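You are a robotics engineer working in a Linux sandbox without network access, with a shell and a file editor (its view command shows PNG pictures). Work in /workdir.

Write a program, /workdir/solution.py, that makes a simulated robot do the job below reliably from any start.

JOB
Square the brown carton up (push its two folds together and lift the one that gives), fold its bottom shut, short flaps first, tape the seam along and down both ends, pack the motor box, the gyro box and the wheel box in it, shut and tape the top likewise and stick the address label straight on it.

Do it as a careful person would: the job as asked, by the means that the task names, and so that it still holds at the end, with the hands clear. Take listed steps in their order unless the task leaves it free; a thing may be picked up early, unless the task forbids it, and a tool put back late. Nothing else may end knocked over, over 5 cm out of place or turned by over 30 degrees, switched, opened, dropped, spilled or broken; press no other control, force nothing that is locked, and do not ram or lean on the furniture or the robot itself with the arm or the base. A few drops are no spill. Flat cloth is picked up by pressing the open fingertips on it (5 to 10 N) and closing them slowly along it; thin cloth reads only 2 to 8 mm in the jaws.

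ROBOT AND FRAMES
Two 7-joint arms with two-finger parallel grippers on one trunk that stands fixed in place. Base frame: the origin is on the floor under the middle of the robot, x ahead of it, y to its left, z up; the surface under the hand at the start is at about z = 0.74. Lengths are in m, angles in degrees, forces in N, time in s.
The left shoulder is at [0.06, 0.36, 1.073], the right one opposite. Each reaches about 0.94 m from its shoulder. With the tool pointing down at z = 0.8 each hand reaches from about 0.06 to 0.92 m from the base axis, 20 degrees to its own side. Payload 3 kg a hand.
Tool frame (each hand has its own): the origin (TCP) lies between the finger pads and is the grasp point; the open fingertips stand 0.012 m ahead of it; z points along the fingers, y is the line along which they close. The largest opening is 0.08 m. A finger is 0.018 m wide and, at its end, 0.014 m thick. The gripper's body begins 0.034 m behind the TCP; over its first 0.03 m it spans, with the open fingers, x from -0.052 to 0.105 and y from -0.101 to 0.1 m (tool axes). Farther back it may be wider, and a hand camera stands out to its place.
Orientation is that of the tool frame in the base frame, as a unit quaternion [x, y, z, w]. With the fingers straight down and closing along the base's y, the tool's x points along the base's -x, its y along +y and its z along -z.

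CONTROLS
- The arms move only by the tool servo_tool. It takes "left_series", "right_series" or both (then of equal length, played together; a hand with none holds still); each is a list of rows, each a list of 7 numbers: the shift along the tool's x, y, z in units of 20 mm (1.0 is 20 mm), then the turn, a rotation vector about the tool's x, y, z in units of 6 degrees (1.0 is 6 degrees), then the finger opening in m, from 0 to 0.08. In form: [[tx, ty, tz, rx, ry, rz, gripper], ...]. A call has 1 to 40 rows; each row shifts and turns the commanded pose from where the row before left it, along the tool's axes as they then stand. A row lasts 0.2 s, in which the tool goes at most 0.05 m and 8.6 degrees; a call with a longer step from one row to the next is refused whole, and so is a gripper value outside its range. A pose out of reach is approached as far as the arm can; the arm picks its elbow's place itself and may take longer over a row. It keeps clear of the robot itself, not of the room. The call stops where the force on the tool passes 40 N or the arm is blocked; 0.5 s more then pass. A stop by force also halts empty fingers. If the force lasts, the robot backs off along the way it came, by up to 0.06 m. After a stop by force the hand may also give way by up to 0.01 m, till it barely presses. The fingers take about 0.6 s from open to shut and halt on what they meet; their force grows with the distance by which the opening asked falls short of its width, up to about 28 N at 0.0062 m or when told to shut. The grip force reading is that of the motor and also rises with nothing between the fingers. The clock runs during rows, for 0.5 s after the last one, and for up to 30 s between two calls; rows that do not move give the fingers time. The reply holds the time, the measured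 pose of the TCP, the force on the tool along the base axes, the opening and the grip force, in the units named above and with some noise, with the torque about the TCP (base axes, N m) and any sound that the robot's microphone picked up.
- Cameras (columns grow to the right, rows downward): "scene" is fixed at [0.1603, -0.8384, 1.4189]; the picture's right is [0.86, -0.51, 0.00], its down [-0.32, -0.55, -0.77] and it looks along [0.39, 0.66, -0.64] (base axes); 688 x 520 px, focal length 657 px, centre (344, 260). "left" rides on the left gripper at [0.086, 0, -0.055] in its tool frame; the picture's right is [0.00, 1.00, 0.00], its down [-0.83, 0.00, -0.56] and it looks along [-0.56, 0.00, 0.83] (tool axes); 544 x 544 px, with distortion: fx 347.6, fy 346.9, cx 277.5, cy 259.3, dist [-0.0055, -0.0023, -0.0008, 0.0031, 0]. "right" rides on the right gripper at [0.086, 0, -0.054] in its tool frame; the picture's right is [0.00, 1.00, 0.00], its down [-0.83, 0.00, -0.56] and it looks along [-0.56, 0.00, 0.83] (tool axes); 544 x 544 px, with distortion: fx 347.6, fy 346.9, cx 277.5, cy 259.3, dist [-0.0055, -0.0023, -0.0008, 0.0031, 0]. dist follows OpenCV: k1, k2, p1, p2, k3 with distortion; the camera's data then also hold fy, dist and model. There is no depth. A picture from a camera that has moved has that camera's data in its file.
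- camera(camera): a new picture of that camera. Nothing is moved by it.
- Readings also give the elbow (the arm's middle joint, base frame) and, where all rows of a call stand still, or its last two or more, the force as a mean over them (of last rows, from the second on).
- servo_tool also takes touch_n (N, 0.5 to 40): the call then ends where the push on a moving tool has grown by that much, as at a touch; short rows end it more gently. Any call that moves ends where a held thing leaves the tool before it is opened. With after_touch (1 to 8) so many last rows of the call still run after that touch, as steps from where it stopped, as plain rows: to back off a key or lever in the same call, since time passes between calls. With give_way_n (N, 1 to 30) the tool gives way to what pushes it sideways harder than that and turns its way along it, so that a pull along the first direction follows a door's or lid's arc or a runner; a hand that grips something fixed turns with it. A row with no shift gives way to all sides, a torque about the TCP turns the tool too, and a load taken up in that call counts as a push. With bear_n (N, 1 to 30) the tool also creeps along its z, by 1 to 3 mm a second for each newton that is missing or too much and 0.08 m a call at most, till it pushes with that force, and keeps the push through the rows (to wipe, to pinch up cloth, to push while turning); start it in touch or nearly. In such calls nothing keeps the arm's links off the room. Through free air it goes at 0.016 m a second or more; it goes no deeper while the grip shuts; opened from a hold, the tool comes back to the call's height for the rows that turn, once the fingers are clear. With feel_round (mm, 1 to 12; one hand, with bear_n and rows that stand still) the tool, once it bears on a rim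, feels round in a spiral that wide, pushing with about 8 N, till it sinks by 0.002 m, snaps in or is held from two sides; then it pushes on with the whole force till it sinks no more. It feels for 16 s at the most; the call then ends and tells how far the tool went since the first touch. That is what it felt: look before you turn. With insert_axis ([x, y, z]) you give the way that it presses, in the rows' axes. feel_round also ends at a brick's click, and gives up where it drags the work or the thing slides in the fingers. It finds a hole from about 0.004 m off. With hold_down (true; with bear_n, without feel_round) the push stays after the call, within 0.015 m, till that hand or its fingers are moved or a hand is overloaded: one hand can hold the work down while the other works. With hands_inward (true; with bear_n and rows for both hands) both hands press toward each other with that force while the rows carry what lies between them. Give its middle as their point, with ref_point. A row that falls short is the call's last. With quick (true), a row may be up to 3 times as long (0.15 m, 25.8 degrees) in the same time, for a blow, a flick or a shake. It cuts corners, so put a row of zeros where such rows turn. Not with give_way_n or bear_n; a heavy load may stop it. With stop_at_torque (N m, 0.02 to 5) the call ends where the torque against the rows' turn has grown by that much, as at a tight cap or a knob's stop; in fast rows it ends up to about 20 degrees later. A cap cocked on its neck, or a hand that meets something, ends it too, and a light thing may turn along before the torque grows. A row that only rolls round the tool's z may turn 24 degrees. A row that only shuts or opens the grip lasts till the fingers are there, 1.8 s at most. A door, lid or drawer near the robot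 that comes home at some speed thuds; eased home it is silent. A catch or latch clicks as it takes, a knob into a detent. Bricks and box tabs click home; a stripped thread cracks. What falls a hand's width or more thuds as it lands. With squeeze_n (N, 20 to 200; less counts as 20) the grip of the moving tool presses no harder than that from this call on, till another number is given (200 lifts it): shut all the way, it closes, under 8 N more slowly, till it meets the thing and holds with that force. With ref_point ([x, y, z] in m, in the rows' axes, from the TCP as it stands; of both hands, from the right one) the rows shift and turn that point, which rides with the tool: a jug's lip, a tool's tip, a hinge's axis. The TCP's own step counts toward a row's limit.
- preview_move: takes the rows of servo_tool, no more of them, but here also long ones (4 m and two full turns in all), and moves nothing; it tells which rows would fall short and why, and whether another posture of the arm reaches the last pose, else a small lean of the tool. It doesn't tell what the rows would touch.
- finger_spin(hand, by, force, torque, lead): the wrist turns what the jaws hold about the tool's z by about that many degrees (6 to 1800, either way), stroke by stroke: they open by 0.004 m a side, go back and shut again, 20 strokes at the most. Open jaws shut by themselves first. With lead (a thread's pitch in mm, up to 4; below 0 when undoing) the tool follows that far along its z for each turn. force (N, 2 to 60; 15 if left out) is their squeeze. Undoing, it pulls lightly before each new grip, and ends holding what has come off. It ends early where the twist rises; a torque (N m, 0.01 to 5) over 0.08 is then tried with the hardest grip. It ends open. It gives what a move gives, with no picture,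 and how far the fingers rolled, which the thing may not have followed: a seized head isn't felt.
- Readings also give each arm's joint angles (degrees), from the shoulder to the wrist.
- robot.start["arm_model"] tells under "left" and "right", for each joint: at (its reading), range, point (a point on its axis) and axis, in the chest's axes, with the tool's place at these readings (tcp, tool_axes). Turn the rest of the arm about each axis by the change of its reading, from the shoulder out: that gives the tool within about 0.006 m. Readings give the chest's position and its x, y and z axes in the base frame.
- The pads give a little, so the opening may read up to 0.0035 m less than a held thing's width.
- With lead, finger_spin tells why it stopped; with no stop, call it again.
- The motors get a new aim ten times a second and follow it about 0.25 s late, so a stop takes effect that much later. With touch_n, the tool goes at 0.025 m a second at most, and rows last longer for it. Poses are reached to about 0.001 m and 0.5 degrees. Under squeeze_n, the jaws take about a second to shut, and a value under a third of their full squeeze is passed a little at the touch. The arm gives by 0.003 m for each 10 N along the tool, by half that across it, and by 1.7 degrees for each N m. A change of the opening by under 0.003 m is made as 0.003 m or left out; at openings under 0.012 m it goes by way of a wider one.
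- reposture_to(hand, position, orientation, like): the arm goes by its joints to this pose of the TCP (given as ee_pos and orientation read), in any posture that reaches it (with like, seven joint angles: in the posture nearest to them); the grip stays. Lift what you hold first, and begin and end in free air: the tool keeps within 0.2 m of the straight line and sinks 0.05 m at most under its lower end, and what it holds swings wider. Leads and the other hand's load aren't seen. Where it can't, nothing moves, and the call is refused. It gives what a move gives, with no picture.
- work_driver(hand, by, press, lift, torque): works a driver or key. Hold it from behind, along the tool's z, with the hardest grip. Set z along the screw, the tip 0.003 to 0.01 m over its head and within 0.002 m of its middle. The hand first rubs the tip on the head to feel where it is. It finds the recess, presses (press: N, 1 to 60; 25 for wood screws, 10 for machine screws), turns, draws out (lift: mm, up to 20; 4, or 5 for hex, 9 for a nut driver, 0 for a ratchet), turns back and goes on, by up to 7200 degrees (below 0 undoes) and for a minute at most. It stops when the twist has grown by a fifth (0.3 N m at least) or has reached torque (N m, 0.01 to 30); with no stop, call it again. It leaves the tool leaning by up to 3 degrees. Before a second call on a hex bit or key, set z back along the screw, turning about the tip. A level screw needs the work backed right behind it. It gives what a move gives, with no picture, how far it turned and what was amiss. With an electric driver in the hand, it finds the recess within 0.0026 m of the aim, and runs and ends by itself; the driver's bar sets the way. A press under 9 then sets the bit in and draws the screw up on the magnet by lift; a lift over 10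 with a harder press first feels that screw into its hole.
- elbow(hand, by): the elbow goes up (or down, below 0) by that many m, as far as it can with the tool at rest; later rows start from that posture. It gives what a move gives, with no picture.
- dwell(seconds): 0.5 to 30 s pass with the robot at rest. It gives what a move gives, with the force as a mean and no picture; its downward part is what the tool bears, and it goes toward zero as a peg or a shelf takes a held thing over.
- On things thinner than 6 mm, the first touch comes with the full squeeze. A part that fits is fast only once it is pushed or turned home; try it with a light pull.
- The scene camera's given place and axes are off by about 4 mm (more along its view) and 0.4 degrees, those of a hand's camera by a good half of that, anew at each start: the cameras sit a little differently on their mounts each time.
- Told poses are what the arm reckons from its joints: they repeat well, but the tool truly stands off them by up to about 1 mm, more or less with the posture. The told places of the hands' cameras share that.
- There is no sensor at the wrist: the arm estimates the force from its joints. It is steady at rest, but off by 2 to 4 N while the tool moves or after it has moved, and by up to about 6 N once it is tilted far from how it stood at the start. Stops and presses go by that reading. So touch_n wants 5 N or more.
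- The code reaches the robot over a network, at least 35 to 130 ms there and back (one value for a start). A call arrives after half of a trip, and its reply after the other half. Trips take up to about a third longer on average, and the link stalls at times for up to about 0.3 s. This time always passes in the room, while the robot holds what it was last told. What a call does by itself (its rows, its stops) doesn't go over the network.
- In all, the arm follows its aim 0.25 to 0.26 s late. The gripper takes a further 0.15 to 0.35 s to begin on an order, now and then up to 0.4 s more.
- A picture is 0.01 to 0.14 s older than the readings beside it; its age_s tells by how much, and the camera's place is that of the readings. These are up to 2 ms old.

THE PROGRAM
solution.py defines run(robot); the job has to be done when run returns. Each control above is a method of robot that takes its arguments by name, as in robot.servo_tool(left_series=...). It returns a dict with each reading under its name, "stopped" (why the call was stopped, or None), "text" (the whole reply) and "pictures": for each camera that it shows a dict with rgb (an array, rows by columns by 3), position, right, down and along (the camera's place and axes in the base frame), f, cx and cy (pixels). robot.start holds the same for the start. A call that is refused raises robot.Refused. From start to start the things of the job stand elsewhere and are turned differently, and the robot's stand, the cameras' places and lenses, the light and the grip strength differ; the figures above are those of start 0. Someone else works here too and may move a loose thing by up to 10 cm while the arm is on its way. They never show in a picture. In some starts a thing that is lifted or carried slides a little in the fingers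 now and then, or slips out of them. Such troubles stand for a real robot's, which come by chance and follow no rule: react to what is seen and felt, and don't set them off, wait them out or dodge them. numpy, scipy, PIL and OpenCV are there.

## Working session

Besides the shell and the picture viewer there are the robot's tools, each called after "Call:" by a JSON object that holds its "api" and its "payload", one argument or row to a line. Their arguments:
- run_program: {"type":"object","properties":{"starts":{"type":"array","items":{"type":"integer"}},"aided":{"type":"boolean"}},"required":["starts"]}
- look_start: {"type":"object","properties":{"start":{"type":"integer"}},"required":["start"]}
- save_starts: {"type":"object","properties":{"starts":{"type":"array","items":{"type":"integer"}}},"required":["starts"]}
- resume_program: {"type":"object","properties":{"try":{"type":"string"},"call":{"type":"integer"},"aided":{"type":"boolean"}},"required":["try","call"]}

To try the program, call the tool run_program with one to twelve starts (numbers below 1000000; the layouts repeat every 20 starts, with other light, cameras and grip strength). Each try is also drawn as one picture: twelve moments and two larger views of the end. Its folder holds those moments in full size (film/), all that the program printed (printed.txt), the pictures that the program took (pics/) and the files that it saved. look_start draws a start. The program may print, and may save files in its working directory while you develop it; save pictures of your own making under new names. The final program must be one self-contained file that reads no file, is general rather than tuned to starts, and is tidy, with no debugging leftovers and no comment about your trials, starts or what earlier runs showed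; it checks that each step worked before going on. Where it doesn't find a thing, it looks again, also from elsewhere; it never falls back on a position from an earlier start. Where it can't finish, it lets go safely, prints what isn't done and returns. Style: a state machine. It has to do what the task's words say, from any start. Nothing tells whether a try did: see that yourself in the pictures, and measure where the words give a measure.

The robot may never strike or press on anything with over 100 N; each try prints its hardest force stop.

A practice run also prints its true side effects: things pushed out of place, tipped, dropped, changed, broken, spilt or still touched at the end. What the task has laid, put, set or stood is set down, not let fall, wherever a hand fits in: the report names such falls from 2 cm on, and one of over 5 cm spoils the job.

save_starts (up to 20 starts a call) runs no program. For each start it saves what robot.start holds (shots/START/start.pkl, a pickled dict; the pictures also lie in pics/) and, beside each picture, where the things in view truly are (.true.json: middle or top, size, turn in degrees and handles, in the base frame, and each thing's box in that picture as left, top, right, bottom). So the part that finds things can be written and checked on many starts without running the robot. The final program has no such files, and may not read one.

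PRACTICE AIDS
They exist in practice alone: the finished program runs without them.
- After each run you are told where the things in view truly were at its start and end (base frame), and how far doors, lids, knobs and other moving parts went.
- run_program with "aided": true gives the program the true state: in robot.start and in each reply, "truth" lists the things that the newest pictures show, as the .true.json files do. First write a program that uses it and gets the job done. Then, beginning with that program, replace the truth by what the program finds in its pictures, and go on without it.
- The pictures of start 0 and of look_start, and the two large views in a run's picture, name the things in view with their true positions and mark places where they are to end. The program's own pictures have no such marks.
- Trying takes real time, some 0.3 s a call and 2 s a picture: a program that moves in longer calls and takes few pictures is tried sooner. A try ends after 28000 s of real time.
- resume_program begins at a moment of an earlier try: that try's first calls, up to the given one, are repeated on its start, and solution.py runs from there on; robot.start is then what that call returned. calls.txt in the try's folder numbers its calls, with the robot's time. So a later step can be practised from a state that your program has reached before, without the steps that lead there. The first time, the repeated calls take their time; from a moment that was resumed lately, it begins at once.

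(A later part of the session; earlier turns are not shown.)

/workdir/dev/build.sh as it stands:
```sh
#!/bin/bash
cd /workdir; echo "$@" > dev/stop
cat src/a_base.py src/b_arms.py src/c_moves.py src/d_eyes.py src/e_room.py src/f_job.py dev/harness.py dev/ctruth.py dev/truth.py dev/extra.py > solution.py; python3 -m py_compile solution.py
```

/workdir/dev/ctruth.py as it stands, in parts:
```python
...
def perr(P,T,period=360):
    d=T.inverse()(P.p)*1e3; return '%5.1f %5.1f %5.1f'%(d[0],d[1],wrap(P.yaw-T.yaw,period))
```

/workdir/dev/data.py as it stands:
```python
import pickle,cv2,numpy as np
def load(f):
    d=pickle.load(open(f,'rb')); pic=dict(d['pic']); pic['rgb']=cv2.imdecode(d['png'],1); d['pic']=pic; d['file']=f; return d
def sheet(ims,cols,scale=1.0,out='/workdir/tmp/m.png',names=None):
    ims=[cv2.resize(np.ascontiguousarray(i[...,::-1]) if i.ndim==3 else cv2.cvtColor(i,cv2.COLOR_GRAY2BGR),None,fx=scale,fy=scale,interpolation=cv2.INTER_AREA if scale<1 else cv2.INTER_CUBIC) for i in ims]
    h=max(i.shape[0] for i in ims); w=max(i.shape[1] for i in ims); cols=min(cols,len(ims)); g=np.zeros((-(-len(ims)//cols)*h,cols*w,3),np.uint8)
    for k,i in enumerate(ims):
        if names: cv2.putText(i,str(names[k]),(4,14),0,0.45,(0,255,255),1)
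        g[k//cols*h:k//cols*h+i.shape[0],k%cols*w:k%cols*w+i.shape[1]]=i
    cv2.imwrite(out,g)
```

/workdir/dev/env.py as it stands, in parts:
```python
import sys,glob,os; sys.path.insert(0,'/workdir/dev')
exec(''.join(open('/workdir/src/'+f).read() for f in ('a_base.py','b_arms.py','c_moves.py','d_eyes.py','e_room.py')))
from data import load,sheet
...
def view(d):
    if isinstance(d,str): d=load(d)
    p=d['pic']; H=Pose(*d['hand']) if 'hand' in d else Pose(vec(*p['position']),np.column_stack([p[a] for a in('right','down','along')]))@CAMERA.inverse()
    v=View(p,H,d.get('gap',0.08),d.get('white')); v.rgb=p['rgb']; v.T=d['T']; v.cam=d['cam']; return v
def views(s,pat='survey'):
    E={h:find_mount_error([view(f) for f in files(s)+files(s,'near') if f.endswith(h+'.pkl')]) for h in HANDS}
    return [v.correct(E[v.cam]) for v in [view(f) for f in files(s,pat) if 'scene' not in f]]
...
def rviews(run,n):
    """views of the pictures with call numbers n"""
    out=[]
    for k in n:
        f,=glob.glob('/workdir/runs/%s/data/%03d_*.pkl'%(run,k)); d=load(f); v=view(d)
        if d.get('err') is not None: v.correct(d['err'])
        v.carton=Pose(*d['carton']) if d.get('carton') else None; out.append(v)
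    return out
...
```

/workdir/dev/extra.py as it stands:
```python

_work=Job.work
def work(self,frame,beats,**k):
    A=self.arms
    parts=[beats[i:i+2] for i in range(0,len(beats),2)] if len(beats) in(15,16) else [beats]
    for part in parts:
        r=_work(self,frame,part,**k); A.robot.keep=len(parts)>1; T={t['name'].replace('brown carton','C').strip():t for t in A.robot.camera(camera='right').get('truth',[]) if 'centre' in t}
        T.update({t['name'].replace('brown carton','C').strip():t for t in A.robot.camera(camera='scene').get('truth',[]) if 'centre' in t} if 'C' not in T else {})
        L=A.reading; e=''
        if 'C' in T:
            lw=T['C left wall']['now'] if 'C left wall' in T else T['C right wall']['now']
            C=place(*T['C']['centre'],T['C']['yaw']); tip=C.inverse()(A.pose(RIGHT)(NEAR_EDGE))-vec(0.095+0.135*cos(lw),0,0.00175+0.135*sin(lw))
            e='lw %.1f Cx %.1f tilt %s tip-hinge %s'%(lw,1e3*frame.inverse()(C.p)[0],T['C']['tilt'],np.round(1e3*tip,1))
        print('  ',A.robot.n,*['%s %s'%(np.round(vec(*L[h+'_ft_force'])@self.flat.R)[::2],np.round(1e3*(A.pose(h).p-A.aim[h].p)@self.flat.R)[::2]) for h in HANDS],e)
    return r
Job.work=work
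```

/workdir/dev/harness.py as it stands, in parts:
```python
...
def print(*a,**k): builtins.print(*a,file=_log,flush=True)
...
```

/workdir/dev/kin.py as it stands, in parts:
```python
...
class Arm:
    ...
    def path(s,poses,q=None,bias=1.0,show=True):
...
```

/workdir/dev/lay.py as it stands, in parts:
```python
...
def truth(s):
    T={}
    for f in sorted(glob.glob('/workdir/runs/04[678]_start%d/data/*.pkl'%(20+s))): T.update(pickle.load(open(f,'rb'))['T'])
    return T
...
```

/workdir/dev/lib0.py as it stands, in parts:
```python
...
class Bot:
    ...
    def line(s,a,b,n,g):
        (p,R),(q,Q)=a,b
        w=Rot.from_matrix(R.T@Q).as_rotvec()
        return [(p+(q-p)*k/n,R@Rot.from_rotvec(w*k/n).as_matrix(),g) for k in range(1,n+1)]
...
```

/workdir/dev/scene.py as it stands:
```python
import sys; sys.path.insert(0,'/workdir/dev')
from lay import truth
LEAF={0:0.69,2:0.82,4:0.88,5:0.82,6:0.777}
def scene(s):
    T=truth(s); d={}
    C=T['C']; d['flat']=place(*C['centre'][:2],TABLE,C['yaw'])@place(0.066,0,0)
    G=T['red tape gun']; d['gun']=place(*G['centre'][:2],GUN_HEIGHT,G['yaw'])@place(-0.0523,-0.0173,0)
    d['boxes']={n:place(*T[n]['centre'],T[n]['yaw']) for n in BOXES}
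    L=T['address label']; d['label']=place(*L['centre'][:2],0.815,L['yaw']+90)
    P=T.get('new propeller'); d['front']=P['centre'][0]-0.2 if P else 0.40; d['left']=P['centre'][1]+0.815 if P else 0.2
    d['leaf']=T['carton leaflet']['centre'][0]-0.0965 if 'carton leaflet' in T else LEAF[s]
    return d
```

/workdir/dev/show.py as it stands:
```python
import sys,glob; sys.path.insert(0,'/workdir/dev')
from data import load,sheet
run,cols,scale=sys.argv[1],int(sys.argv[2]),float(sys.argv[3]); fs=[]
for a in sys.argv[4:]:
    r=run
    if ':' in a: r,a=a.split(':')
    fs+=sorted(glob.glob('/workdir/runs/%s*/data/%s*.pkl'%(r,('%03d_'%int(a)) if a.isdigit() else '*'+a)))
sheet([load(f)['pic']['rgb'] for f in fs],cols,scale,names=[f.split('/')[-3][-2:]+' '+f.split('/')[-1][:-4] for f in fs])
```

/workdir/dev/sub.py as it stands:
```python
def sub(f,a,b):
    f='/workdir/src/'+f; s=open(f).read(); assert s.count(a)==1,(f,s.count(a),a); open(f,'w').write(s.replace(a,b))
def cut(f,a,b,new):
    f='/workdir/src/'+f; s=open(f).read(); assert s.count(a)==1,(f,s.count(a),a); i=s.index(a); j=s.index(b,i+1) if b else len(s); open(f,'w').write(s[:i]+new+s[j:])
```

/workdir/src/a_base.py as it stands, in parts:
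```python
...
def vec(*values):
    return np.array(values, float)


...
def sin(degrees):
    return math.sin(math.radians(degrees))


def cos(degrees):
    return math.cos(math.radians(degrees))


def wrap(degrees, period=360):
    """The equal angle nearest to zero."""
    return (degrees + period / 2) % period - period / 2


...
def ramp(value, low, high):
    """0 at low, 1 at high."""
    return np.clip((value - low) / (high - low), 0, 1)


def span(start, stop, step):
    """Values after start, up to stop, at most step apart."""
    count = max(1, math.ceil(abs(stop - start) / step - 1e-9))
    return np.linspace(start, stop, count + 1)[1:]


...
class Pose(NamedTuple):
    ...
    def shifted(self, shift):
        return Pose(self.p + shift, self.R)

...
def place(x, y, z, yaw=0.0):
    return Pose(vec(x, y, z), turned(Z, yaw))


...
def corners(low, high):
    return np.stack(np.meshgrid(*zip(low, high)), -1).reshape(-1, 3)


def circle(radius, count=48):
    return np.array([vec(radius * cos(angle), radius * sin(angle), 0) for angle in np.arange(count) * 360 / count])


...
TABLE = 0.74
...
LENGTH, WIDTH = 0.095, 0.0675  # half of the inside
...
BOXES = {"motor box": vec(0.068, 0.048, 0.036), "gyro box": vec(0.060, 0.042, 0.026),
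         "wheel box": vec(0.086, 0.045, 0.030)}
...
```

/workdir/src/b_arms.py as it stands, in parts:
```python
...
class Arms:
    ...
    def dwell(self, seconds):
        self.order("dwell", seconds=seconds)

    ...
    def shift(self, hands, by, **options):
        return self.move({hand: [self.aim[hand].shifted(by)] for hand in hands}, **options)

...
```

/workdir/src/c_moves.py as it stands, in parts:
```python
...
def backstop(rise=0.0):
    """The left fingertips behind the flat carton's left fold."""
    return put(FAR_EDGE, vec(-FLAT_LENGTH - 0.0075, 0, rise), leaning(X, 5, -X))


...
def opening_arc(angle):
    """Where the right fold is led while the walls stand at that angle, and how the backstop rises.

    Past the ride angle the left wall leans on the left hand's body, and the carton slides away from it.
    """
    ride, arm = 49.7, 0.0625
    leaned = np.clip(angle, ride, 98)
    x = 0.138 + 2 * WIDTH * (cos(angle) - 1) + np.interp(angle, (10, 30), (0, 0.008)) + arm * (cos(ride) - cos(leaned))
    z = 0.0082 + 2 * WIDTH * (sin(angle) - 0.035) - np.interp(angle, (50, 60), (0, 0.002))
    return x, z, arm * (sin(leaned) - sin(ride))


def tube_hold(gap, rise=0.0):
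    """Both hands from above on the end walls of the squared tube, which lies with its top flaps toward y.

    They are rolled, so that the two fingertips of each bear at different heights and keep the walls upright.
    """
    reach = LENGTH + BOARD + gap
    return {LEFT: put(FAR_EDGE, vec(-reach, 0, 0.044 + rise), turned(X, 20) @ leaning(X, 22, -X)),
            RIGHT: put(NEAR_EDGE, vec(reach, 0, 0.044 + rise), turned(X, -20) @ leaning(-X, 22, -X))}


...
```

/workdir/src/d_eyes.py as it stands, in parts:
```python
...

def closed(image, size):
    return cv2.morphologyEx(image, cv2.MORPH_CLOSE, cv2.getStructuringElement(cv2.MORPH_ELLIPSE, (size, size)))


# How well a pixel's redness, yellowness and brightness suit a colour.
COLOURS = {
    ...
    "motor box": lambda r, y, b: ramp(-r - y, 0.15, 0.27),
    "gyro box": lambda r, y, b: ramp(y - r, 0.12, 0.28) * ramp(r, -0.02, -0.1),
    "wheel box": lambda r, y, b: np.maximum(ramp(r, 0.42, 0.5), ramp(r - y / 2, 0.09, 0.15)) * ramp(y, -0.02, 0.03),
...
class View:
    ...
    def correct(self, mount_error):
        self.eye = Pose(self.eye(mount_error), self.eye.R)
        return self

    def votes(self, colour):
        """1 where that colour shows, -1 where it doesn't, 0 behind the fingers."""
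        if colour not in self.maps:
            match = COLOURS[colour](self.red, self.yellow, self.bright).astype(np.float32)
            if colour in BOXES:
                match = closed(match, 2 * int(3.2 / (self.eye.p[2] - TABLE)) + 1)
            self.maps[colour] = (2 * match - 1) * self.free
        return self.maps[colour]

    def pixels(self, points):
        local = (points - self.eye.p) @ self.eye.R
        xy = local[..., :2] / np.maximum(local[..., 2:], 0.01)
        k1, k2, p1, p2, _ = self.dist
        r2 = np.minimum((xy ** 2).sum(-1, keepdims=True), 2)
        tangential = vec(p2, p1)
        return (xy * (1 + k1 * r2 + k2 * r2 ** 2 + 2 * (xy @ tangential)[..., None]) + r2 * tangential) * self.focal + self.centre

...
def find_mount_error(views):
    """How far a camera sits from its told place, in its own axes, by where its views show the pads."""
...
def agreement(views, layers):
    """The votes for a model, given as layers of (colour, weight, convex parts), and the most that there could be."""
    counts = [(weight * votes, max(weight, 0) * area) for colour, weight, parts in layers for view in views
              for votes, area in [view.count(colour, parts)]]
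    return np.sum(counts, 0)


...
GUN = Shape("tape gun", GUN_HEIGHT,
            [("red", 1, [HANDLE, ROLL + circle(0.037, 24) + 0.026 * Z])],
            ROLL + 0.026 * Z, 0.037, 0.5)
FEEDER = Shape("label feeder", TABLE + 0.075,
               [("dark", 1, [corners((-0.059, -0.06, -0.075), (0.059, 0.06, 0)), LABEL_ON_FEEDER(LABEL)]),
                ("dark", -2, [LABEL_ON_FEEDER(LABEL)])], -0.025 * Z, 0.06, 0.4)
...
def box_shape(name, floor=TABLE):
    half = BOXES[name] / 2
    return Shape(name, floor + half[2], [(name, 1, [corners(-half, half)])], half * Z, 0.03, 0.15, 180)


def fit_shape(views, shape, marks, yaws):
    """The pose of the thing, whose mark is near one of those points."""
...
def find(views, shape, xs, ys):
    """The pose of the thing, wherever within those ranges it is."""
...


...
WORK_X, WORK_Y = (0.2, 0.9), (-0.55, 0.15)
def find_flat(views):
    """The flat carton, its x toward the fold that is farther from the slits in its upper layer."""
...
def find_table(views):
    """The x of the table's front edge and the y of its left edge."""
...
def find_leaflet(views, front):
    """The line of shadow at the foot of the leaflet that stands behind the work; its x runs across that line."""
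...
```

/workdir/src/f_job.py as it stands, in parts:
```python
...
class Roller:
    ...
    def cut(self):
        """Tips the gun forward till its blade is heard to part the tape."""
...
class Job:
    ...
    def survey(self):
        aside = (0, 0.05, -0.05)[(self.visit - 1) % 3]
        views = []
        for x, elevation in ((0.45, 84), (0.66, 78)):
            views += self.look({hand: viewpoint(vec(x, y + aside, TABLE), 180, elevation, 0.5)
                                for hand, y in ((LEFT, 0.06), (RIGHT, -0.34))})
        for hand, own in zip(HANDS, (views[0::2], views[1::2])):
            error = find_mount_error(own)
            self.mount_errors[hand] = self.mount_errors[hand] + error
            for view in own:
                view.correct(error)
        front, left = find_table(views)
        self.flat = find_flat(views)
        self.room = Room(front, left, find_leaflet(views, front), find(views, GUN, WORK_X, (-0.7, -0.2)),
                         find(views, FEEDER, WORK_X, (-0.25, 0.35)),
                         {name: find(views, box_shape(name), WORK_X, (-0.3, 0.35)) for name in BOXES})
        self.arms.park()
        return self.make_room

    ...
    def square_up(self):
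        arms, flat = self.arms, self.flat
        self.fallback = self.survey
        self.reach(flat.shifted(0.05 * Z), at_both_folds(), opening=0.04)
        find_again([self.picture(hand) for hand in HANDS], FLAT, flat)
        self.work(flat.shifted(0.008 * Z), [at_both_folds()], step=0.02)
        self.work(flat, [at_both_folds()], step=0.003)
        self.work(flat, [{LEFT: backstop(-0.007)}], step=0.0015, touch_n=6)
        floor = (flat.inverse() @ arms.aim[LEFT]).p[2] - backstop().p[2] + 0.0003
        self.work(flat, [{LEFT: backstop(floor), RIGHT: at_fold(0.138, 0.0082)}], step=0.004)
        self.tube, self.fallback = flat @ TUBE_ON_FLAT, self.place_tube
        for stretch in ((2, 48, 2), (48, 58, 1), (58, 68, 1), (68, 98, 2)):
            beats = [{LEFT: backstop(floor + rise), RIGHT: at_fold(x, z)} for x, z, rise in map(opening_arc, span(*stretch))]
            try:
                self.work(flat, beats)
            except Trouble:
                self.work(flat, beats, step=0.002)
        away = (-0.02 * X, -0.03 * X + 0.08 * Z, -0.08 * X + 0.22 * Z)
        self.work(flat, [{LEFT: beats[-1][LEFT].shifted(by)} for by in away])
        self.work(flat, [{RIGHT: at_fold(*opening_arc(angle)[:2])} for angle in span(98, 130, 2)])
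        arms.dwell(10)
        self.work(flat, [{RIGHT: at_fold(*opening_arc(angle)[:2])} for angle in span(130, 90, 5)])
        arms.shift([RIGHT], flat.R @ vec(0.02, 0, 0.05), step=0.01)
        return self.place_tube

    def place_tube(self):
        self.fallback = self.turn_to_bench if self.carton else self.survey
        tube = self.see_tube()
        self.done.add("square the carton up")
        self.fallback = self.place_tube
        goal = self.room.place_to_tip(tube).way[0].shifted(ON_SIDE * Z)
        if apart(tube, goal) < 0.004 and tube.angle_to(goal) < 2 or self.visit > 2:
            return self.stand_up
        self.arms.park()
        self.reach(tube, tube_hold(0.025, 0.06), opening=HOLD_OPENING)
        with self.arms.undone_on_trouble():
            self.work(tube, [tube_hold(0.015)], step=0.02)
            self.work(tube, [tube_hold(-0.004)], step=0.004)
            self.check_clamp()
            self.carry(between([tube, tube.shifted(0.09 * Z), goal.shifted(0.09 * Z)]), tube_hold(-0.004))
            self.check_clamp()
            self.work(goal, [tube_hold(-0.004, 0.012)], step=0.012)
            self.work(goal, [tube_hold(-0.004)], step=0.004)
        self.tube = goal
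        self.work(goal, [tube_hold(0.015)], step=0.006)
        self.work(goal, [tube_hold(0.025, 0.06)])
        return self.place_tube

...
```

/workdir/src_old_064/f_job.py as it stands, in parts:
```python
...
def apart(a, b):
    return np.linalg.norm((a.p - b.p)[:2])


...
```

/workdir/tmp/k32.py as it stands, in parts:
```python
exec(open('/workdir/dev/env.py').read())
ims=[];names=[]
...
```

```bash
cd /workdir; cat > tmp/ed.py <<'E'
exec(open('/workdir/dev/sub.py').read())
sub('c_moves.py','''def tube_hold(''','''def on_top_wall(angle, rise):
    """The left fingertips on the upper wall, while the end walls stand at that angle."""
    return backstop(rise + 2 * WIDTH * sin(angle) + 0.004).shifted((0.07 + 2 * WIDTH * cos(angle)) * X)


def tube_hold(''')
sub('c_moves.py',"leaned = np.clip(angle, ride, 98)","leaned = max(angle, ride)")
cut('f_job.py','        away = (-0.02 * X','    def place_tube','''        away = [beats[-1][LEFT].shifted(by) for by in (-0.02 * X, -0.03 * X + 0.08 * Z, -0.03 * X + 0.125 * Z)]
        self.work(flat, [{LEFT: pose} for pose in (*away, on_top_wall(95, floor + 0.02))], step=0.03)
        self.work(flat, [{LEFT: on_top_wall(95, floor)}], step=0.004)
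        self.work(flat, [{RIGHT: beats[-1][RIGHT].shifted(by)} for by in (0.004 * X + 0.008 * Z, 0.04 * X + 0.06 * Z)], step=0.008)
        self.work(flat, [{LEFT: on_top_wall(angle, floor)} for angle in span(95, 130, 2)])
        arms.dwell(10)
        self.work(flat, [{LEFT: on_top_wall(angle, floor + 0.008 * ramp(angle, 125, 95))} for angle in span(130, 95, 4)])
        arms.shift([LEFT], 0.05 * Z, step=0.01)
        return self.place_tube

''')
E
python3 tmp/ed.py; sed -i 's/if len(beats) in(15,16)/if len(beats) in(18,)/; s/beats\[i:i+2\] for i in range(0,len(beats),2)/beats[i:i+3] for i in range(0,len(beats),3)/' dev/extra.py; dev/build.sh stand_up trouble
```

```text
(no output)
```

Call:
{"api": "resume_program", "payload": {
  "try": "078_start50",
  "call": 75,
  "aided": true
}}

```text
start 50: the program ran to its end; ended at 217 s after 72 calls; force stops 0; side effects: none; picture: runs/086_start50/film.png
truly, at the start (base frame, m): brown carton middle [0.54, -0.151, 0.742], turned -100.0 degrees; motor box middle [0.33, -0.038, 0.758], turned 9.0 degrees; brown carton inside top [0.502, -0.144, 0.811], turned -100.0 degrees; gyro box middle [0.334, 0.056, 0.753], turned 173.0 degrees; wheel box middle [0.422, 0.136, 0.755], turned -86.0 degrees; address label middle [0.576, 0.076, 0.815], turned -78.0 degrees; brown carton back bottom flap middle [0.438, -0.27, 0.75], turned to 0.0 degrees (shut 90.0, open 0.0); brown carton back wall middle [0.516, -0.284, 0.75], turned to 178.0 degrees (shut 90.0, open 0.0); label feeder middle [0.613, 0.084, 0.777], turned -78.0 degrees; red tape gun middle [0.491, -0.454, 0.769], turned 12.0 degrees; brown carton back top flap middle [0.594, -0.298, 0.75], turned to 0.0 degrees (shut 90.0, open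 0.0); brown carton front bottom flap middle [0.462, -0.137, 0.742], turned to 0.0 degrees (shut 90.0, open 0.0); brown carton left bottom flap middle [0.471, -0.11, 0.748], turned to 0.0 degrees (shut 90.0, open 0.0); brown carton left wall middle [0.545, -0.124, 0.748], turned to 2.0 degrees (shut 90.0, open 0.0); brown carton front top flap middle [0.618, -0.165, 0.742], turned to 0.0 degrees (shut 90.0, open 0.0); brown carton left top flap middle [0.619, -0.137, 0.748], turned to 0.0 degrees (shut 90.0, open 0.0)
truly, at the end (base frame, m): brown carton middle [0.479, -0.131, 0.742], turned -86.0 degrees; motor box middle [0.293, -0.013, 0.758], turned 64.0 degrees; gyro box middle [0.334, 0.056, 0.753], turned 173.0 degrees; wheel box middle [0.422, 0.136, 0.755], turned -86.0 degrees; address label middle [0.576, 0.076, 0.815], turned -78.0 degrees; brown carton back bottom flap middle [0.401, -0.155, 0.879], turned to 0.0 degrees (shut 90.0, open 0.0); brown carton back wall middle [0.48, -0.15, 0.879], turned to 98.2 degrees (shut 90.0, open 0.0); brown carton back top flap middle [0.559, -0.144, 0.879], turned to 0.0 degrees (shut 90.0, open 0.0); brown carton left top flap middle [0.548, -0.038, 0.811], turned to 0.0 degrees (shut 90.0, open 0.0); brown carton right bottom flap middle [0.411, -0.242, 0.81], turned to 0.0 degrees (shut 90.0, open 0.0); brown carton left wall middle [0.473, -0.044, 0.811], turned to 81.8 degrees (shut 90.0, open 0.0); brown carton right wall middle [0.486, -0.237, 0.81], turned to 81.8 degrees (shut 90.0, open 0.0); brown carton left bottom flap middle [0.398, -0.049, 0.811], turned to 0.0 degrees (shut 90.0, open 0.0); brown carton right top flap middle [0.561, -0.232, 0.81], turned to -0.0 degrees (shut 90.0, open 0.0);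 label feeder middle [0.613, 0.084, 0.777], turned -78.0 degrees; brown carton front top flap middle [0.558, -0.125, 0.742], turned to 0.2 degrees (shut 90.0, open 0.0)
truly, parts that move: brown carton back bottom flap turns from 90 (shut) to 0 (open) degrees: 0 at the start, 0 to 0 on the way, 0 at the end; brown carton back wall turns from 90 (shut) to 0 (open) degrees: 178 at the start, 53.3 to 178 on the way, 98.2 at the end; brown carton back top flap turns from 90 (shut) to 0 (open) degrees: 0 at the start, 0 to 0 on the way, 0 at the end; brown carton front bottom flap turns from 90 (shut) to 0 (open) degrees: 0 at the start, 0 to 0.1 on the way, 0.1 at the end; brown carton left bottom flap turns from 90 (shut) to 0 (open) degrees: 0 at the start, 0 to 0 on the way, 0 at the end; brown carton left wall turns from 90 (shut) to 0 (open) degrees: 2 at the start, 2 to 126.7 on the way, 81.8 at the end; brown carton front top flap turns from 90 (shut) to 0 (open) degrees: 0 at the start, 0 to 0.2 on the way, 0.2 at the end; brown carton left top flap turns from 90 (shut) to 0 (open) degrees: 0 at the start, 0 to 0 on the way, 0 at the end
```

```bash
cd /workdir; cat runs/086*/log.txt | grep -v ^end | tail -n +9 | cut -c1-110
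```

```text
   94 [-11.   4.] [-3.  0.] [9. 2.] [ 3. -1.] lw 62.5 Cx -74.2 tilt 1 tip-hinge [-1.2 -2.3  1.4]
   96 [-23.   7.] [-8.  2.] [14. 16.] [7. 4.] lw 91.9 Cx -42.9 tilt 0 tip-hinge [ 0.5 -2.1  0.7]
   98 [-1. -0.] [-0. -0.] [-2. 19.] [1. 4.] lw 94.1 Cx -42.9 tilt 0 tip-hinge [-0.  -1.9  0.6]
   100 [-2.  7.] [-1.  3.] [-0. 18.] [1. 4.] lw 94.1 Cx -42.9 tilt 0 tip-hinge [ 0.2 -1.9  0.7]
   102 [-1.  7.] [0. 3.] [1. 0.] [-1. -2.] lw 93.7 Cx -42.9 tilt 0 tip-hinge [37.4 -1.8 54.7]
   104 [-2.  8.] [0. 3.] [1. 0.] [-1. -2.] lw 99.4 Cx -42.9 tilt 0 tip-hinge [50.6 -1.9 55.9]
   106 [-3.  9.] [0. 3.] [1. 0.] [-1. -2.] lw 105.4 Cx -42.9 tilt 0 tip-hinge [64.3 -1.9 59. ]
   108 [-5.  8.] [0. 4.] [1. 0.] [-1. -2.] lw 111.3 Cx -42.9 tilt 0 tip-hinge [77.5 -1.9 63.4]
   110 [-5. 11.] [-0.  4.] [1. 0.] [-1. -2.] lw 117.4 Cx -42.1 tilt 0 tip-hinge [89.8 -2.6 69.4]
   112 [-3.  4.] [-1.  0.] [1. 0.] [-1. -2.] lw 121.9 Cx -35.1 tilt 5 tip-hinge [92.1 -1.8 66.5]
   114 [-2.  3.] [-0.  0.] [1. 0.] [-1. -2.] lw 126.7 Cx -35.1 tilt 6 tip-hinge [101.5  -1.8  70.8]
   117 [-2.  1.] [ 0. -0.] [ 0. -0.] [-1. -2.] lw 81.9 Cx -34.3 tilt 0 tip-hinge [ 0.9 -2.4 55.5]
== place_tube call 119 t=174
   124 tube at 0.444 -0.161 -39 shear 7.4 err  55.2   2.0   0.0 (-36.7) q0.95
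   129 [-2.  1.] [-0. -0.] [-1.  1.] [-1.  0.] lw 81.8 Cx -8.5 tilt 0 tip-hinge [  7.2   0.1 -22.4]
   131 [-14.   3.] [-4.  0.] [10.  3.] [4. 1.] lw 86.5 Cx -7.2 tilt 0 tip-hinge [  2.8   2.3 -22.6]
   134 [-8.  0.] [-2. -1.] [6. 1.] [2. 1.] lw 91.2 Cx 1.9 tilt 0 tip-hinge [  3.8   1.5 -21.2]
   136 [-10.   2.] [-2. -0.] [6. 2.] [3. 2.] lw 91.0 Cx 2.0 tilt 0 tip-hinge [  3.4   1.3 -22.2]
   138 [-4.  1.] [-0. -0.] [-1.  0.] [-0.  0.] lw 84.1 Cx 0.9 tilt 0 tip-hinge [  2.8   1.5 -23. ]
   140 [-3. -0.] [-1. -1.] [-1.  1.] [-1.  1.] lw 81.8 Cx 0.9 tilt 0 tip-hinge [ 7.6  0.8 38.2]
== place_tube call 141 t=207
   146 tube at 0.480 -0.140 -86 shear 7.9 err  70.4  40.4 -47.1 (-36.7) q0.96
== stand_up call 147 t=217
```

```bash
cd /workdir; : > dev/extra.py; cat > tmp/ed.py <<'E'
exec(open('/workdir/dev/sub.py').read())
sub('c_moves.py',"shifted((0.07 + 2 * WIDTH","shifted((0.078 + 2 * WIDTH")
sub('f_job.py',"span(95, 130, 2)]","span(95, 133, 2)]")
sub('f_job.py',"span(130, 95, 4)]","span(133, 95, 4)]")
E
python3 tmp/ed.py
cat > tmp/k33.py <<'E'
exec(open('/workdir/dev/env.py').read())
import time
def lines(image,size):
    out=image
    for angle in range(0,180,30):
        k=np.zeros((size,size),np.uint8); r=size//2; d=np.round(r*vec(cos(angle),sin(angle))).astype(int)
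        cv2.line(k,tuple(int(x) for x in r-d),tuple(int(x) for x in r+d),1)
        k=np.maximum(k,k[::-1,::-1])
        out=np.maximum(out,cv2.morphologyEx(image,cv2.MORPH_CLOSE,k))
    return out
old=closed
var={'old':old,'ell1.4':lambda im,s:old(im,2*int(s*0.7)+1),'l1.5':lambda im,s:lines(im,2*int(s*0.75)+1),'l2':lambda im,s:lines(im,2*s+1)}
fs=[f for f in sorted(glob.glob('/workdir/runs/07[4-8]*/data/*_left.pkl')+glob.glob('/workdir/runs/04[678]*/data/*_left.pkl')) if any(k in f for k in('survey','make_room','_pack_','near'))]
res={k:[] for k in var}; rng=np.random.default_rng(0); n=0
for f in fs:
    d=load(f)
    if d.get('gap',0.08)<0.055 or 'hand' not in d and 'survey' not in f: continue
    v=view(d)
    if d.get('err') is not None and np.any(d['err']): v.correct(d['err'])
    else:
        g=sorted(glob.glob(os.path.dirname(f)+'/*survey_left.pkl'))[:2]; v.correct(find_mount_error([view(x) for x in g]))
    for name in BOXES:
        t=v.T.get(name)
        if not t or abs(t['centre'][2]-TABLE-BOXES[name][2]/2)>0.0015: continue
        Q=place(*t['centre'],t['yaw']); px=v.pixels(Q(corners(-BOXES[name]/2,BOXES[name]/2))).astype(int)
        if px.min()<0 or px.max()>543 or not v.free[px[:,1],px[:,0]].all() or v.eye.R[2,2]>-0.8 : continue
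        n+=1
        for k,fn in var.items():
            closed=fn; v.maps={}; sh=box_shape(name)._replace(least=-9)
            P=fit_shape([v],sh,[Q(sh.mark)+0.005],[Q.yaw+5]); a=agreement([v],[(name,1,[P(sh.layers[0][2][0])])])
            res[k].append((list(BOXES).index(name),1e3*apart(P,Q),abs(wrap(P.yaw-Q.yaw,180)),a[0]/a[1],f[14:]))
print(n)
for k,r in res.items():
    a=np.array([x[:4] for x in r])
    for b in range(3):
        m=a[a[:,0]==b]; print(k,b,len(m),'pos',np.percentile(m[:,1],[50,90,98,100]).round(1),'yaw',np.percentile(m[:,2],[50,90,98,100]).round(1),'q',np.percentile(m[:,3],[0,2,10,50]).round(2))
for x in sorted(res['l1.5'],key=lambda x:x[3])[:8]: print(x)
E
OMP_NUM_THREADS=1 python3 tmp/k33.py
```

```text
281
old 0 75 pos [ 2.   4.1  6.2 18.5] yaw [ 0.8  4.9 10.4 11.5] q [-0.16 -0.1   0.24  0.54]
old 1 89 pos [1.9 3.6 4.4 8.9] yaw [ 0.8  3.9 10.3 13.2] q [-0.68 -0.65 -0.02  0.8 ]
old 2 117 pos [1.6 3.1 4.1 4.7] yaw [0.5 1.4 2.5 8.9] q [0.01 0.17 0.55 0.91]
ell1.4 0 75 pos [2.  3.9 5.6 8.5] yaw [ 0.9  3.4  7.  11.5] q [0.02 0.2  0.54 0.76]
ell1.4 1 89 pos [ 1.8  3.5  5.  10.3] yaw [ 0.9  4.5 10.  15.9] q [-0.64 -0.56  0.02  0.83]
ell1.4 2 117 pos [1.6 3.1 4.1 5. ] yaw [0.5 1.4 3.3 7.7] q [0.1  0.3  0.82 0.92]
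l1.5 0 75 pos [2.1 3.7 5.  5.3] yaw [0.9 3.8 5.9 9.1] q [0.1  0.25 0.57 0.78]
l1.5 1 89 pos [1.8 3.7 5.4 7.9] yaw [ 0.8  3.8  7.2 15.6] q [-0.57 -0.45  0.07  0.85]
l1.5 2 117 pos [1.6 3.1 3.9 5.3] yaw [0.4 1.4 2.5 3.7] q [0.16 0.42 0.86 0.93]
l2 0 75 pos [2.2 3.6 5.3 5.5] yaw [0.8 3.8 5.2 9.1] q [0.1  0.25 0.58 0.79]
l2 1 89 pos [1.8 3.9 5.9 9.2] yaw [ 0.8  4.1  7.4 16.8] q [-0.55 -0.34  0.13  0.85]
l2 2 117 pos [1.7 3.2 4.8 5.4] yaw [0.5 1.4 3.4 3.9] q [0.26 0.54 0.89 0.94]
(1, np.float64(5.313923144372381), 15.64209578301616, np.float64(-0.573098860532639), '078_start47/data/257_pack_left.pkl')
(1, np.float64(2.9991653026592417), 1.6519160335925562, np.float64(-0.48260658774743326), '076_start42/data/247_pack_left.pkl')
(1, np.float64(1.8158306421919688), 8.21578491322606, np.float64(-0.4458027678505592), '078_start47/data/302_pack_left.pkl')
(1, np.float64(2.8343005743831036), 1.9423572125328974, np.float64(-0.37956667928960364), '074_start42/data/198_pack_left.pkl')
(1, np.float64(3.1235357338845855), 3.1906990029388282, np.float64(-0.2269289171926245), '048_start36/data/002_survey_left.pkl')
(1, np.float64(0.5784760952814281), 2.0608371348957775, np.float64(-0.07067859688697502), '078_start48/data/023_make_room_left.pkl')
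(1, np.float64(1.268030969338636), 2.5618555813787793, np.float64(0.01613482814440886), '078_start48/data/249_pack_left.pkl')
(1, np.float64(7.871388801816796), 6.8217914515019515, np.float64(0.023697007811911728), '048_start37/data/002_survey_left.pkl')
```

```bash
cd /workdir; cat > tmp/k31.py <<'E'
exec(open('/workdir/dev/env.py').read())
ims=[];names=[]
for run,n in (('078_start47',257),('076_start42',247),('074_start42',198),('048_start36',2),('078_start48',23),('078_start48',249)):
    for v in rviews(run,[n]):
        t=v.T.get('gyro box')
        c=v.pixels(vec(*t['centre'])[None])[0].astype(int); x,y=np.clip(c-60,0,544-120)
        crop=lambda im:cv2.resize(im[y:y+120,x:x+120],None,fx=2,fy=2,interpolation=cv2.INTER_NEAREST)
        g=lambda m,lo,hi:np.repeat((255*ramp(m,lo,hi)).astype(np.uint8)[...,None],3,2)
        ims+=[crop(v.rgb.astype(np.uint8)),crop(g(v.red,-0.2,0.1)),crop(g(v.yellow-v.red,-0.1,0.4)),crop(g(v.votes('gyro box'),-1,1))]; names+=[run[-2:],'red -.2 .1','y-r -.1 .4','votes']
        m=np.zeros((544,544),np.uint8); cv2.circle(m,tuple(int(a) for a in c),22,1,-1); m=m>0
        print(run,v.white,'r',np.percentile(v.red[m],[10,30,50]),'y',np.percentile(v.yellow[m],[10,50,90]),'b',np.percentile(v.bright[m],[10,50,90]))
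sheet(ims,4,1,names=names)
E
python3 tmp/k31.py
```

```text
078_start47 [0.148 0.195 5.161] r [-0.148 -0.109 -0.079] y [-0.08  -0.011  0.083] b [-0.491  0.185  0.402]
076_start42 [0.002 0.11  5.077] r [-0.112 -0.074 -0.052] y [-0.071 -0.017  0.059] b [-0.431  0.316  0.465]
074_start42 [0.003 0.11  5.043] r [-0.115 -0.075 -0.055] y [-0.058 -0.016  0.064] b [-0.463  0.279  0.444]
048_start36 [0.029 0.103 5.003] r [-0.193 -0.115 -0.085] y [-0.065  0.002  0.094] b [-0.31   0.014  0.274]
078_start48 [-0.014  0.119  5.27 ] r [-0.15  -0.104 -0.081] y [-0.041  0.005  0.089] b [-0.177  0.155  0.276]
078_start48 [-0.014  0.119  5.27 ] r [-0.155 -0.108 -0.085] y [-0.022  0.009  0.087] b [-0.24   0.068  0.197]
```

View /workdir/tmp/m.png

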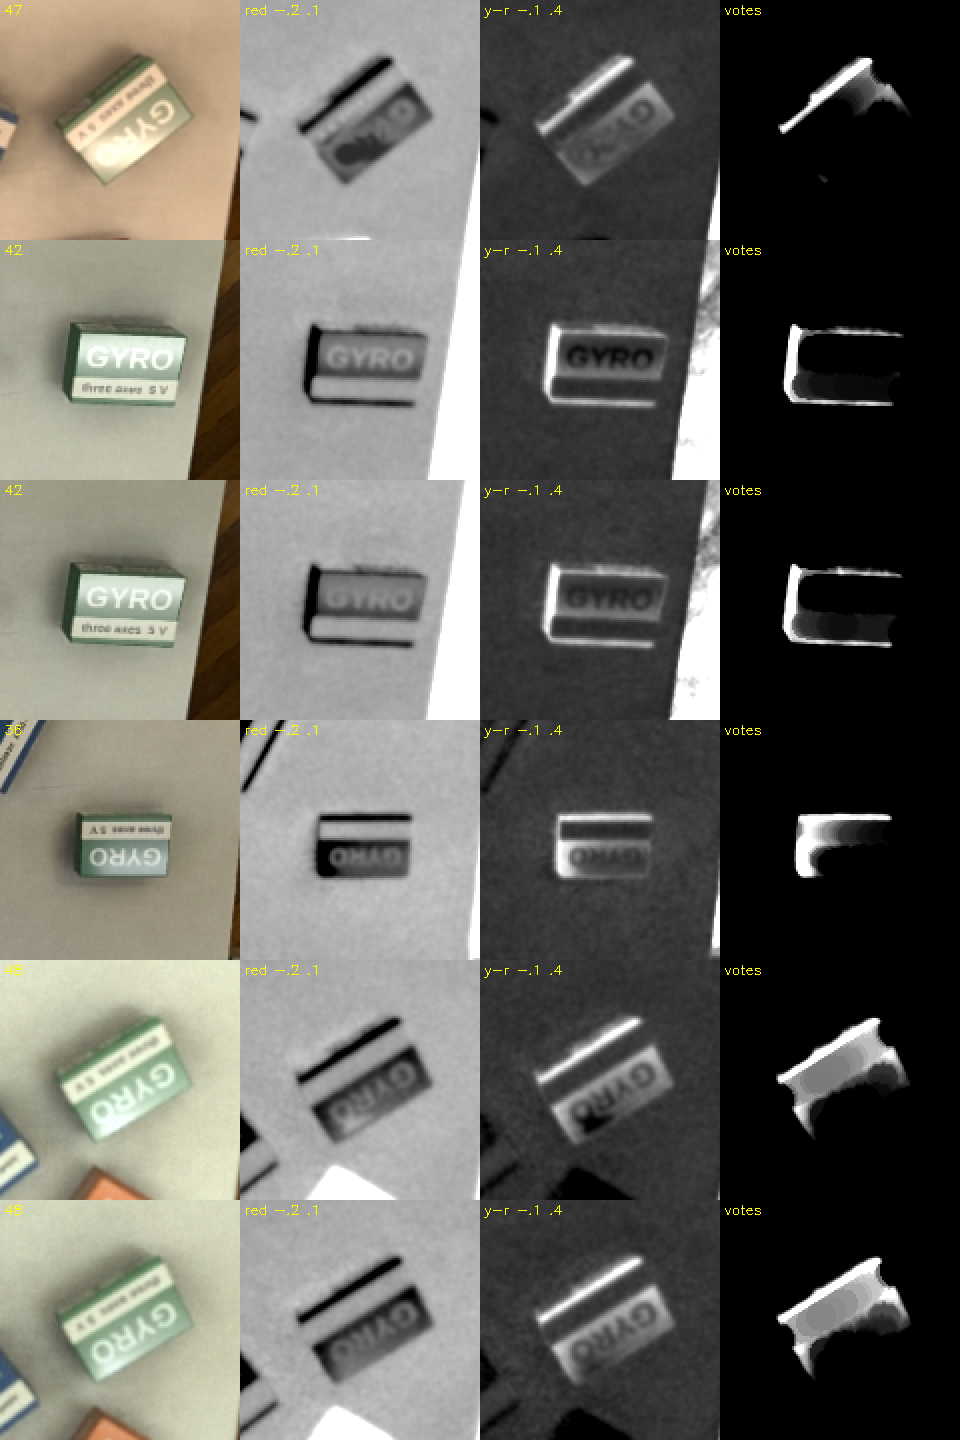

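```bash
cd /workdir; sed -n '1,/== place_flat/p' runs/078_start47/log.txt | cut -c1-200; sed -n '/== pack call 272/,/== fold_short/p' runs/078_start47/log.txt | cut -c1-150 | head -32; python3 dev/show.py 078_start47 4 0.7 4 17 19 20 25 282 285 291
```

```text
== survey call 1 t=1
   11 carton at 0.533 -0.188 146 err  -1.2  -0.7   0.3 q0.94
   11 tape gun at 0.459 -0.465 10 err   0.2  -0.9   0.7 q0.93
   11 label feeder at 0.643 0.169 -0 err  -1.9  -1.2  -0.1 q0.80
   11 motor box at 0.397 0.089 69 err   2.0  -1.8   0.5 q0.29
   11 gyro box at 0.392 0.190 130 err  -2.0  -1.8  -1.4 q0.76
   11 wheel box at 0.515 0.189 9 err  -0.6  -0.2  -0.2 q0.69
== make_room call 14 t=16
   17 wheel box at 0.517 0.189 8 err   0.7  -0.1  -0.6 q0.98
   STOP 18 stopped in row 4 (left hand): the force on the tool passed its limit at 40 N (the readings are from after the stop); the commanded pose is now the measured one
make_room: a move was stopped in row 4 (left hand): the force on the tool passed its limit at 40 N
  21 t=26  l[0.514 0.189 0.784] F[-0 0 1] g54.0 j4=139| r[0.440 -0.520 1.080] F[1 -1 -0] g80.0 j4=142|  lw=2 | C [0.477, -0.15, 0.742] yaw -34.0 tilt 0
      l [ 18  23   2 139  -3  17 -58] elbow [0.25 0.29 1.33]
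      r [-23 -24   0 142   0  62 -23] elbow [ 0.01 -0.34  1.39]
== survey call 22 t=28
   32 carton at 0.533 -0.188 147 err  -0.8  -0.4   0.6 q0.95
   32 tape gun at 0.459 -0.465 10 err   0.2  -0.8   0.5 q0.94
   32 label feeder at 0.654 0.167 -0 err -12.4   2.6   5.9 q0.62
   32 motor box at 0.395 0.091 64 err   0.1  -4.1  -4.3 q0.20
   32 gyro box at 0.393 0.191 129 err  -2.2  -1.3  -2.4 q0.78
   32 wheel box at 0.515 0.189 9 err  -0.8   0.2  -0.0 q0.86
== make_room call 34 t=44
== place_flat call 36 t=48
== pack call 272 t=554
   277 carton at 0.521 -0.149 19 flaps 0 -4 -49 -49 (-0 -0 -48 -48) err   0.8   0.0  -0.1 sh 87.1 q0.83
   281 gyro box at 0.394 0.190 132 err  -0.6  -0.4   1.0 q0.82
   284 gyro box at 0.395 0.190 131 err   0.2   0.2  -0.1 q0.96
pack: the gyro box was missed
  292 t=581  l[0.386 0.201 0.829] F[-2 2 1] g62.1 j4=162| r[0.441 -0.519 1.079] F[2 -1 1] g80.0 j4=142|  btf=-48.5 fbf=90.3 ftf=-48.3 lbf=89.9 lw=87.1
      l [ 16   2  10 162  -1  15 -21] elbow [0.15 0.32 1.38]
      r [-15 -24  -7 142  -3  62 -20] elbow [ 0.   -0.35  1.4 ]
== pack call 293 t=583
   298 carton at 0.521 -0.149 19 flaps 2 -4 -49 -49 (-0 -0 -48 -48) err   1.1  -0.1  -0.3 sh 87.1 q0.84
   302 fit_shape: the gyro box was not found q-0.65
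   305 gyro box at 0.357 0.112 124 err  -0.8  -0.0  -2.2 q0.26
   308 gyro box at 0.358 0.111 126 err  -0.0   0.3   0.1 q0.95
   in hand gyro box [ 0.2  0.  -0.1] 0.1 q0.47 true [-0.   0.2 -0.2] tilt 0
== pack call 320 t=626
   325 carton at 0.521 -0.149 19 flaps 2 -4 -49 -49 (-0 -0 -48 -48) err   1.2   0.0  -0.2 sh 87.1 q0.80
   329 wheel box at 0.516 0.189 8 err  -0.5  -0.3  -0.8 q0.97
   332 wheel box at 0.516 0.189 9 err  -0.1  -0.2  -0.4 q0.99
   in hand wheel box [0.3 0.  0.8] 2.2 q0.50 true [ 0.2  0.1 -0.5] tilt 0
== fold_short_flaps call 344 t=665
```

View /workdir/tmp/m.png

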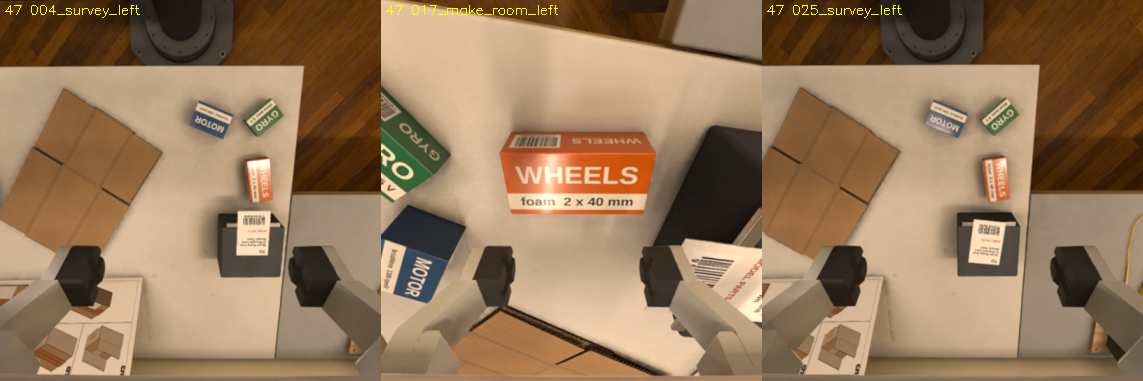

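```bash
cd /workdir; cat > tmp/ed.py <<'E'
exec(open('/workdir/dev/sub.py').read())
cut('d_eyes.py','def closed(','# How well','''def bridged(image, reach):
    """The image with its gaps filled, where they are at most twice that many pixels wide in some direction."""
    filled = []
    for angle in range(0, 180, 30):
        line, way = np.zeros((2 * reach + 1,) * 2, np.uint8), np.round(reach * vec(cos(angle), sin(angle))).astype(int)
        cv2.line(line, (reach - way).tolist(), (reach + way).tolist(), 1)
        filled.append(cv2.morphologyEx(image, cv2.MORPH_CLOSE, line | line[::-1, ::-1]))
    return np.max(filled, 0)


''')
sub('d_eyes.py',"closed(match, 2 * int(3.2 / (self.eye.p[2] - TABLE)) + 1)","bridged(match, int(5.5 / (self.eye.p[2] - TABLE)))")
sub('d_eyes.py','''ramp(y - r, 0.12, 0.28) * ramp(r, -0.02, -0.1),''','''np.maximum(ramp(y - r, 0.12, 0.28), ramp(b, -0.1, 0.05) * ramp(y - r, 0.02, 0.06)) * ramp(r, -0.03, -0.09),''')
E
python3 tmp/ed.py
sed -i 's/^old=closed/old=bridged/; s/^var=.*/var={"l1.5":old}/; s/closed=fn/bridged=fn/' tmp/k33.py; OMP_NUM_THREADS=1 python3 tmp/k33.py
cat > tmp/rooms.py <<'E'
exec(open('/workdir/dev/env.py').read())
R={}
for s in range(20):
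    V=[v for v in views(s)]
    front,left=find_table(V); flat=find_flat(V)
    R[s]=dict(flat=tuple(flat),front=front,left=left,leaf=tuple(find_leaflet(V,front)),gun=tuple(find(V,GUN,WORK_X,(-0.7,-0.2))),feeder=tuple(find(V,FEEDER,WORK_X,(-0.25,0.35))),boxes={n:tuple(find(V,box_shape(n),WORK_X,(-0.3,0.35))) for n in BOXES})
    T=truth(s); print(s,len(V),'%.3f %.3f %.3f'%(front,left,R[s]['leaf'][0][0]),*[perr(Pose(*R[s]['boxes'][n]),place(*T[n]['centre'],T[n]['yaw']),180)+' |' for n in BOXES])
pickle.dump(R,open('/workdir/tmp/rooms.pkl','wb'))
E
OMP_NUM_THREADS=1 python3 tmp/rooms.py
```

```text
281
l1.5 0 75 pos [2.1 3.7 5.4 6.1] yaw [0.9 3.8 5.2 9.1] q [0.09 0.25 0.58 0.79]
l1.5 1 89 pos [1.9 3.6 4.6 4.9] yaw [0.7 2.8 5.1 6.4] q [0.45 0.49 0.7  0.87]
l1.5 2 117 pos [1.6 3.1 4.7 5.4] yaw [0.4 1.5 3.1 3.9] q [0.2  0.48 0.89 0.94]
(0, np.float64(2.14985143031593), 4.535378619783785, np.float64(0.0921884942073529), '078_start48/data/009_survey_left.pkl')
(2, np.float64(2.58049716408106), 0.9858402818123295, np.float64(0.203665129610954), '074_start40/data/006_survey_left.pkl')
(0, np.float64(2.2107762516447687), 5.172752326759337, np.float64(0.25039825622471534), '074_start43/data/017_make_room_left.pkl')
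(0, np.float64(1.8344017790598073), 3.950573684454355, np.float64(0.2534286602071232), '076_start43/data/023_make_room_left.pkl')
(2, np.float64(1.7120449913656375), 1.639262573186727, np.float64(0.34187115360014514), '078_start51/data/004_survey_left.pkl')
(0, np.float64(1.3972196874739704), 1.9729520378221537, np.float64(0.36203388075803283), '047_start28/data/005_survey_left.pkl')
(2, np.float64(1.419169248300573), 0.08990672686633161, np.float64(0.44003478222874776), '048_start36/data/005_survey_left.pkl')
(1, np.float64(1.3606275415904656), 2.018745209059148, np.float64(0.45125839052403843), '047_start22/data/002_survey_left.pkl')
0 3 0.248 0.119 0.728   1.8  -0.6   0.5 |   2.0  -1.2   1.1 |   1.3  -0.2   0.2 |
1 3 0.245 0.116 0.735  -3.6  -0.6   1.0 |   1.7  -2.8  -0.1 |   0.4  -1.1  -1.1 |
2 4 0.350 0.263 0.832  -2.9  -0.2  -3.4 |  -1.5   0.5   1.6 |  -1.7  -0.6   1.4 |
3 4 0.248 0.167 0.702  -1.8   2.7   4.0 |  -3.8  -1.3  -0.6 |  -0.7   3.4   0.1 |
4 4 0.398 0.212 0.878  -2.2  -1.6   0.1 |  -0.8  -3.8   3.0 |   0.7   0.3   1.7 |
5 4 0.347 0.263 0.821  -2.4   1.6  -0.3 |  -2.0   1.3   0.4 |   0.1  -2.1   3.1 |
6 4 0.299 0.263 0.779   2.9   1.3   0.5 |  -1.6  -1.8   0.0 |   1.5   1.5  -0.1 |
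7 4 0.299 0.263 0.757   2.3  -1.1  -0.7 |  -0.0  -2.0   1.1 |  -0.8  -1.1  -0.1 |
8 4 0.347 0.164 0.828  -0.0  -1.3  -4.4 |  -1.3  -2.4   1.6 |   1.4   0.0   0.5 |
9 4 0.248 0.317 0.714  -2.4  -0.6  -1.4 |   4.2  -2.2  -1.4 |  -3.2   2.5  -0.8 |
10 4 0.248 0.215 0.684  -0.1   2.8   1.4 |  -0.1   0.9   0.7 |   1.3  -0.8   0.4 |
11 4 0.245 0.215 0.719   1.2  -0.1   0.5 |   1.6   1.1   0.0 |   2.4   0.8   0.3 |
12 4 0.299 0.215 0.781   2.2   0.3   4.0 |   0.6   0.4  -0.1 |  -0.4   1.7  -0.2 |
13 4 0.245 0.164 0.709   1.3  -0.2   0.4 |  -1.0  -1.0  -0.4 |   1.3  -1.2  -0.0 |
14 4 0.248 0.314 0.693   3.5   1.1  -0.9 |  -0.7   2.2   0.9 |   0.1   0.6   0.4 |
15 4 0.245 0.266 0.674  -3.3   0.9   0.3 |   0.7   2.9   0.0 |   1.5  -3.1  -1.1 |
16 4 0.299 0.263 0.753  -0.6   1.8  -1.0 |   0.7   0.0  -0.2 |  -0.7  -0.6  -0.1 |
17 4 0.347 0.167 0.819   1.6  -1.5   1.0 |  -1.0   2.1   2.9 |  -2.3   0.9   0.4 |
18 4 0.299 0.164 0.789   2.3  -0.3   0.7 |  -2.1   0.7  -0.4 |   1.1   0.3   0.1 |
19 4 0.296 0.266 0.773  -1.6   1.0  -0.2 |  -1.8   4.2   2.7 |   1.2  -1.4   0.5 |
```

```bash
cd /workdir; cat > tmp/k31.py <<'E'
exec(open('/workdir/dev/env.py').read())
ims=[];names=[]
for run,n,name in (('078_start48',9,'motor box'),('074_start43',17,'motor box'),('047_start28',5,'motor box'),('074_start40',6,'wheel box'),('078_start51',4,'wheel box')):
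    for v in rviews(run,[n]):
        t=v.T.get(name); R=60 if n!=17 else 150
        c=v.pixels(vec(*t['centre'])[None])[0].astype(int); x,y=np.clip(c-R,0,544-2*R)
        crop=lambda im:cv2.resize(im[y:y+2*R,x:x+2*R],(220,220),interpolation=cv2.INTER_NEAREST)
        g=lambda m,lo,hi:np.repeat((255*ramp(m,lo,hi)).astype(np.uint8)[...,None],3,2)
        ims+=[crop(v.rgb.astype(np.uint8)),crop(g(v.red,-0.3,0.3)),crop(g(v.yellow,-0.3,0.3)),crop(g(v.votes(name),-1,1))]; names+=[run[-2:],'red +-.3','y +-.3','votes']
sheet(ims,4,1,names=names)
E
python3 tmp/k31.py
```

```text
(no output)
```

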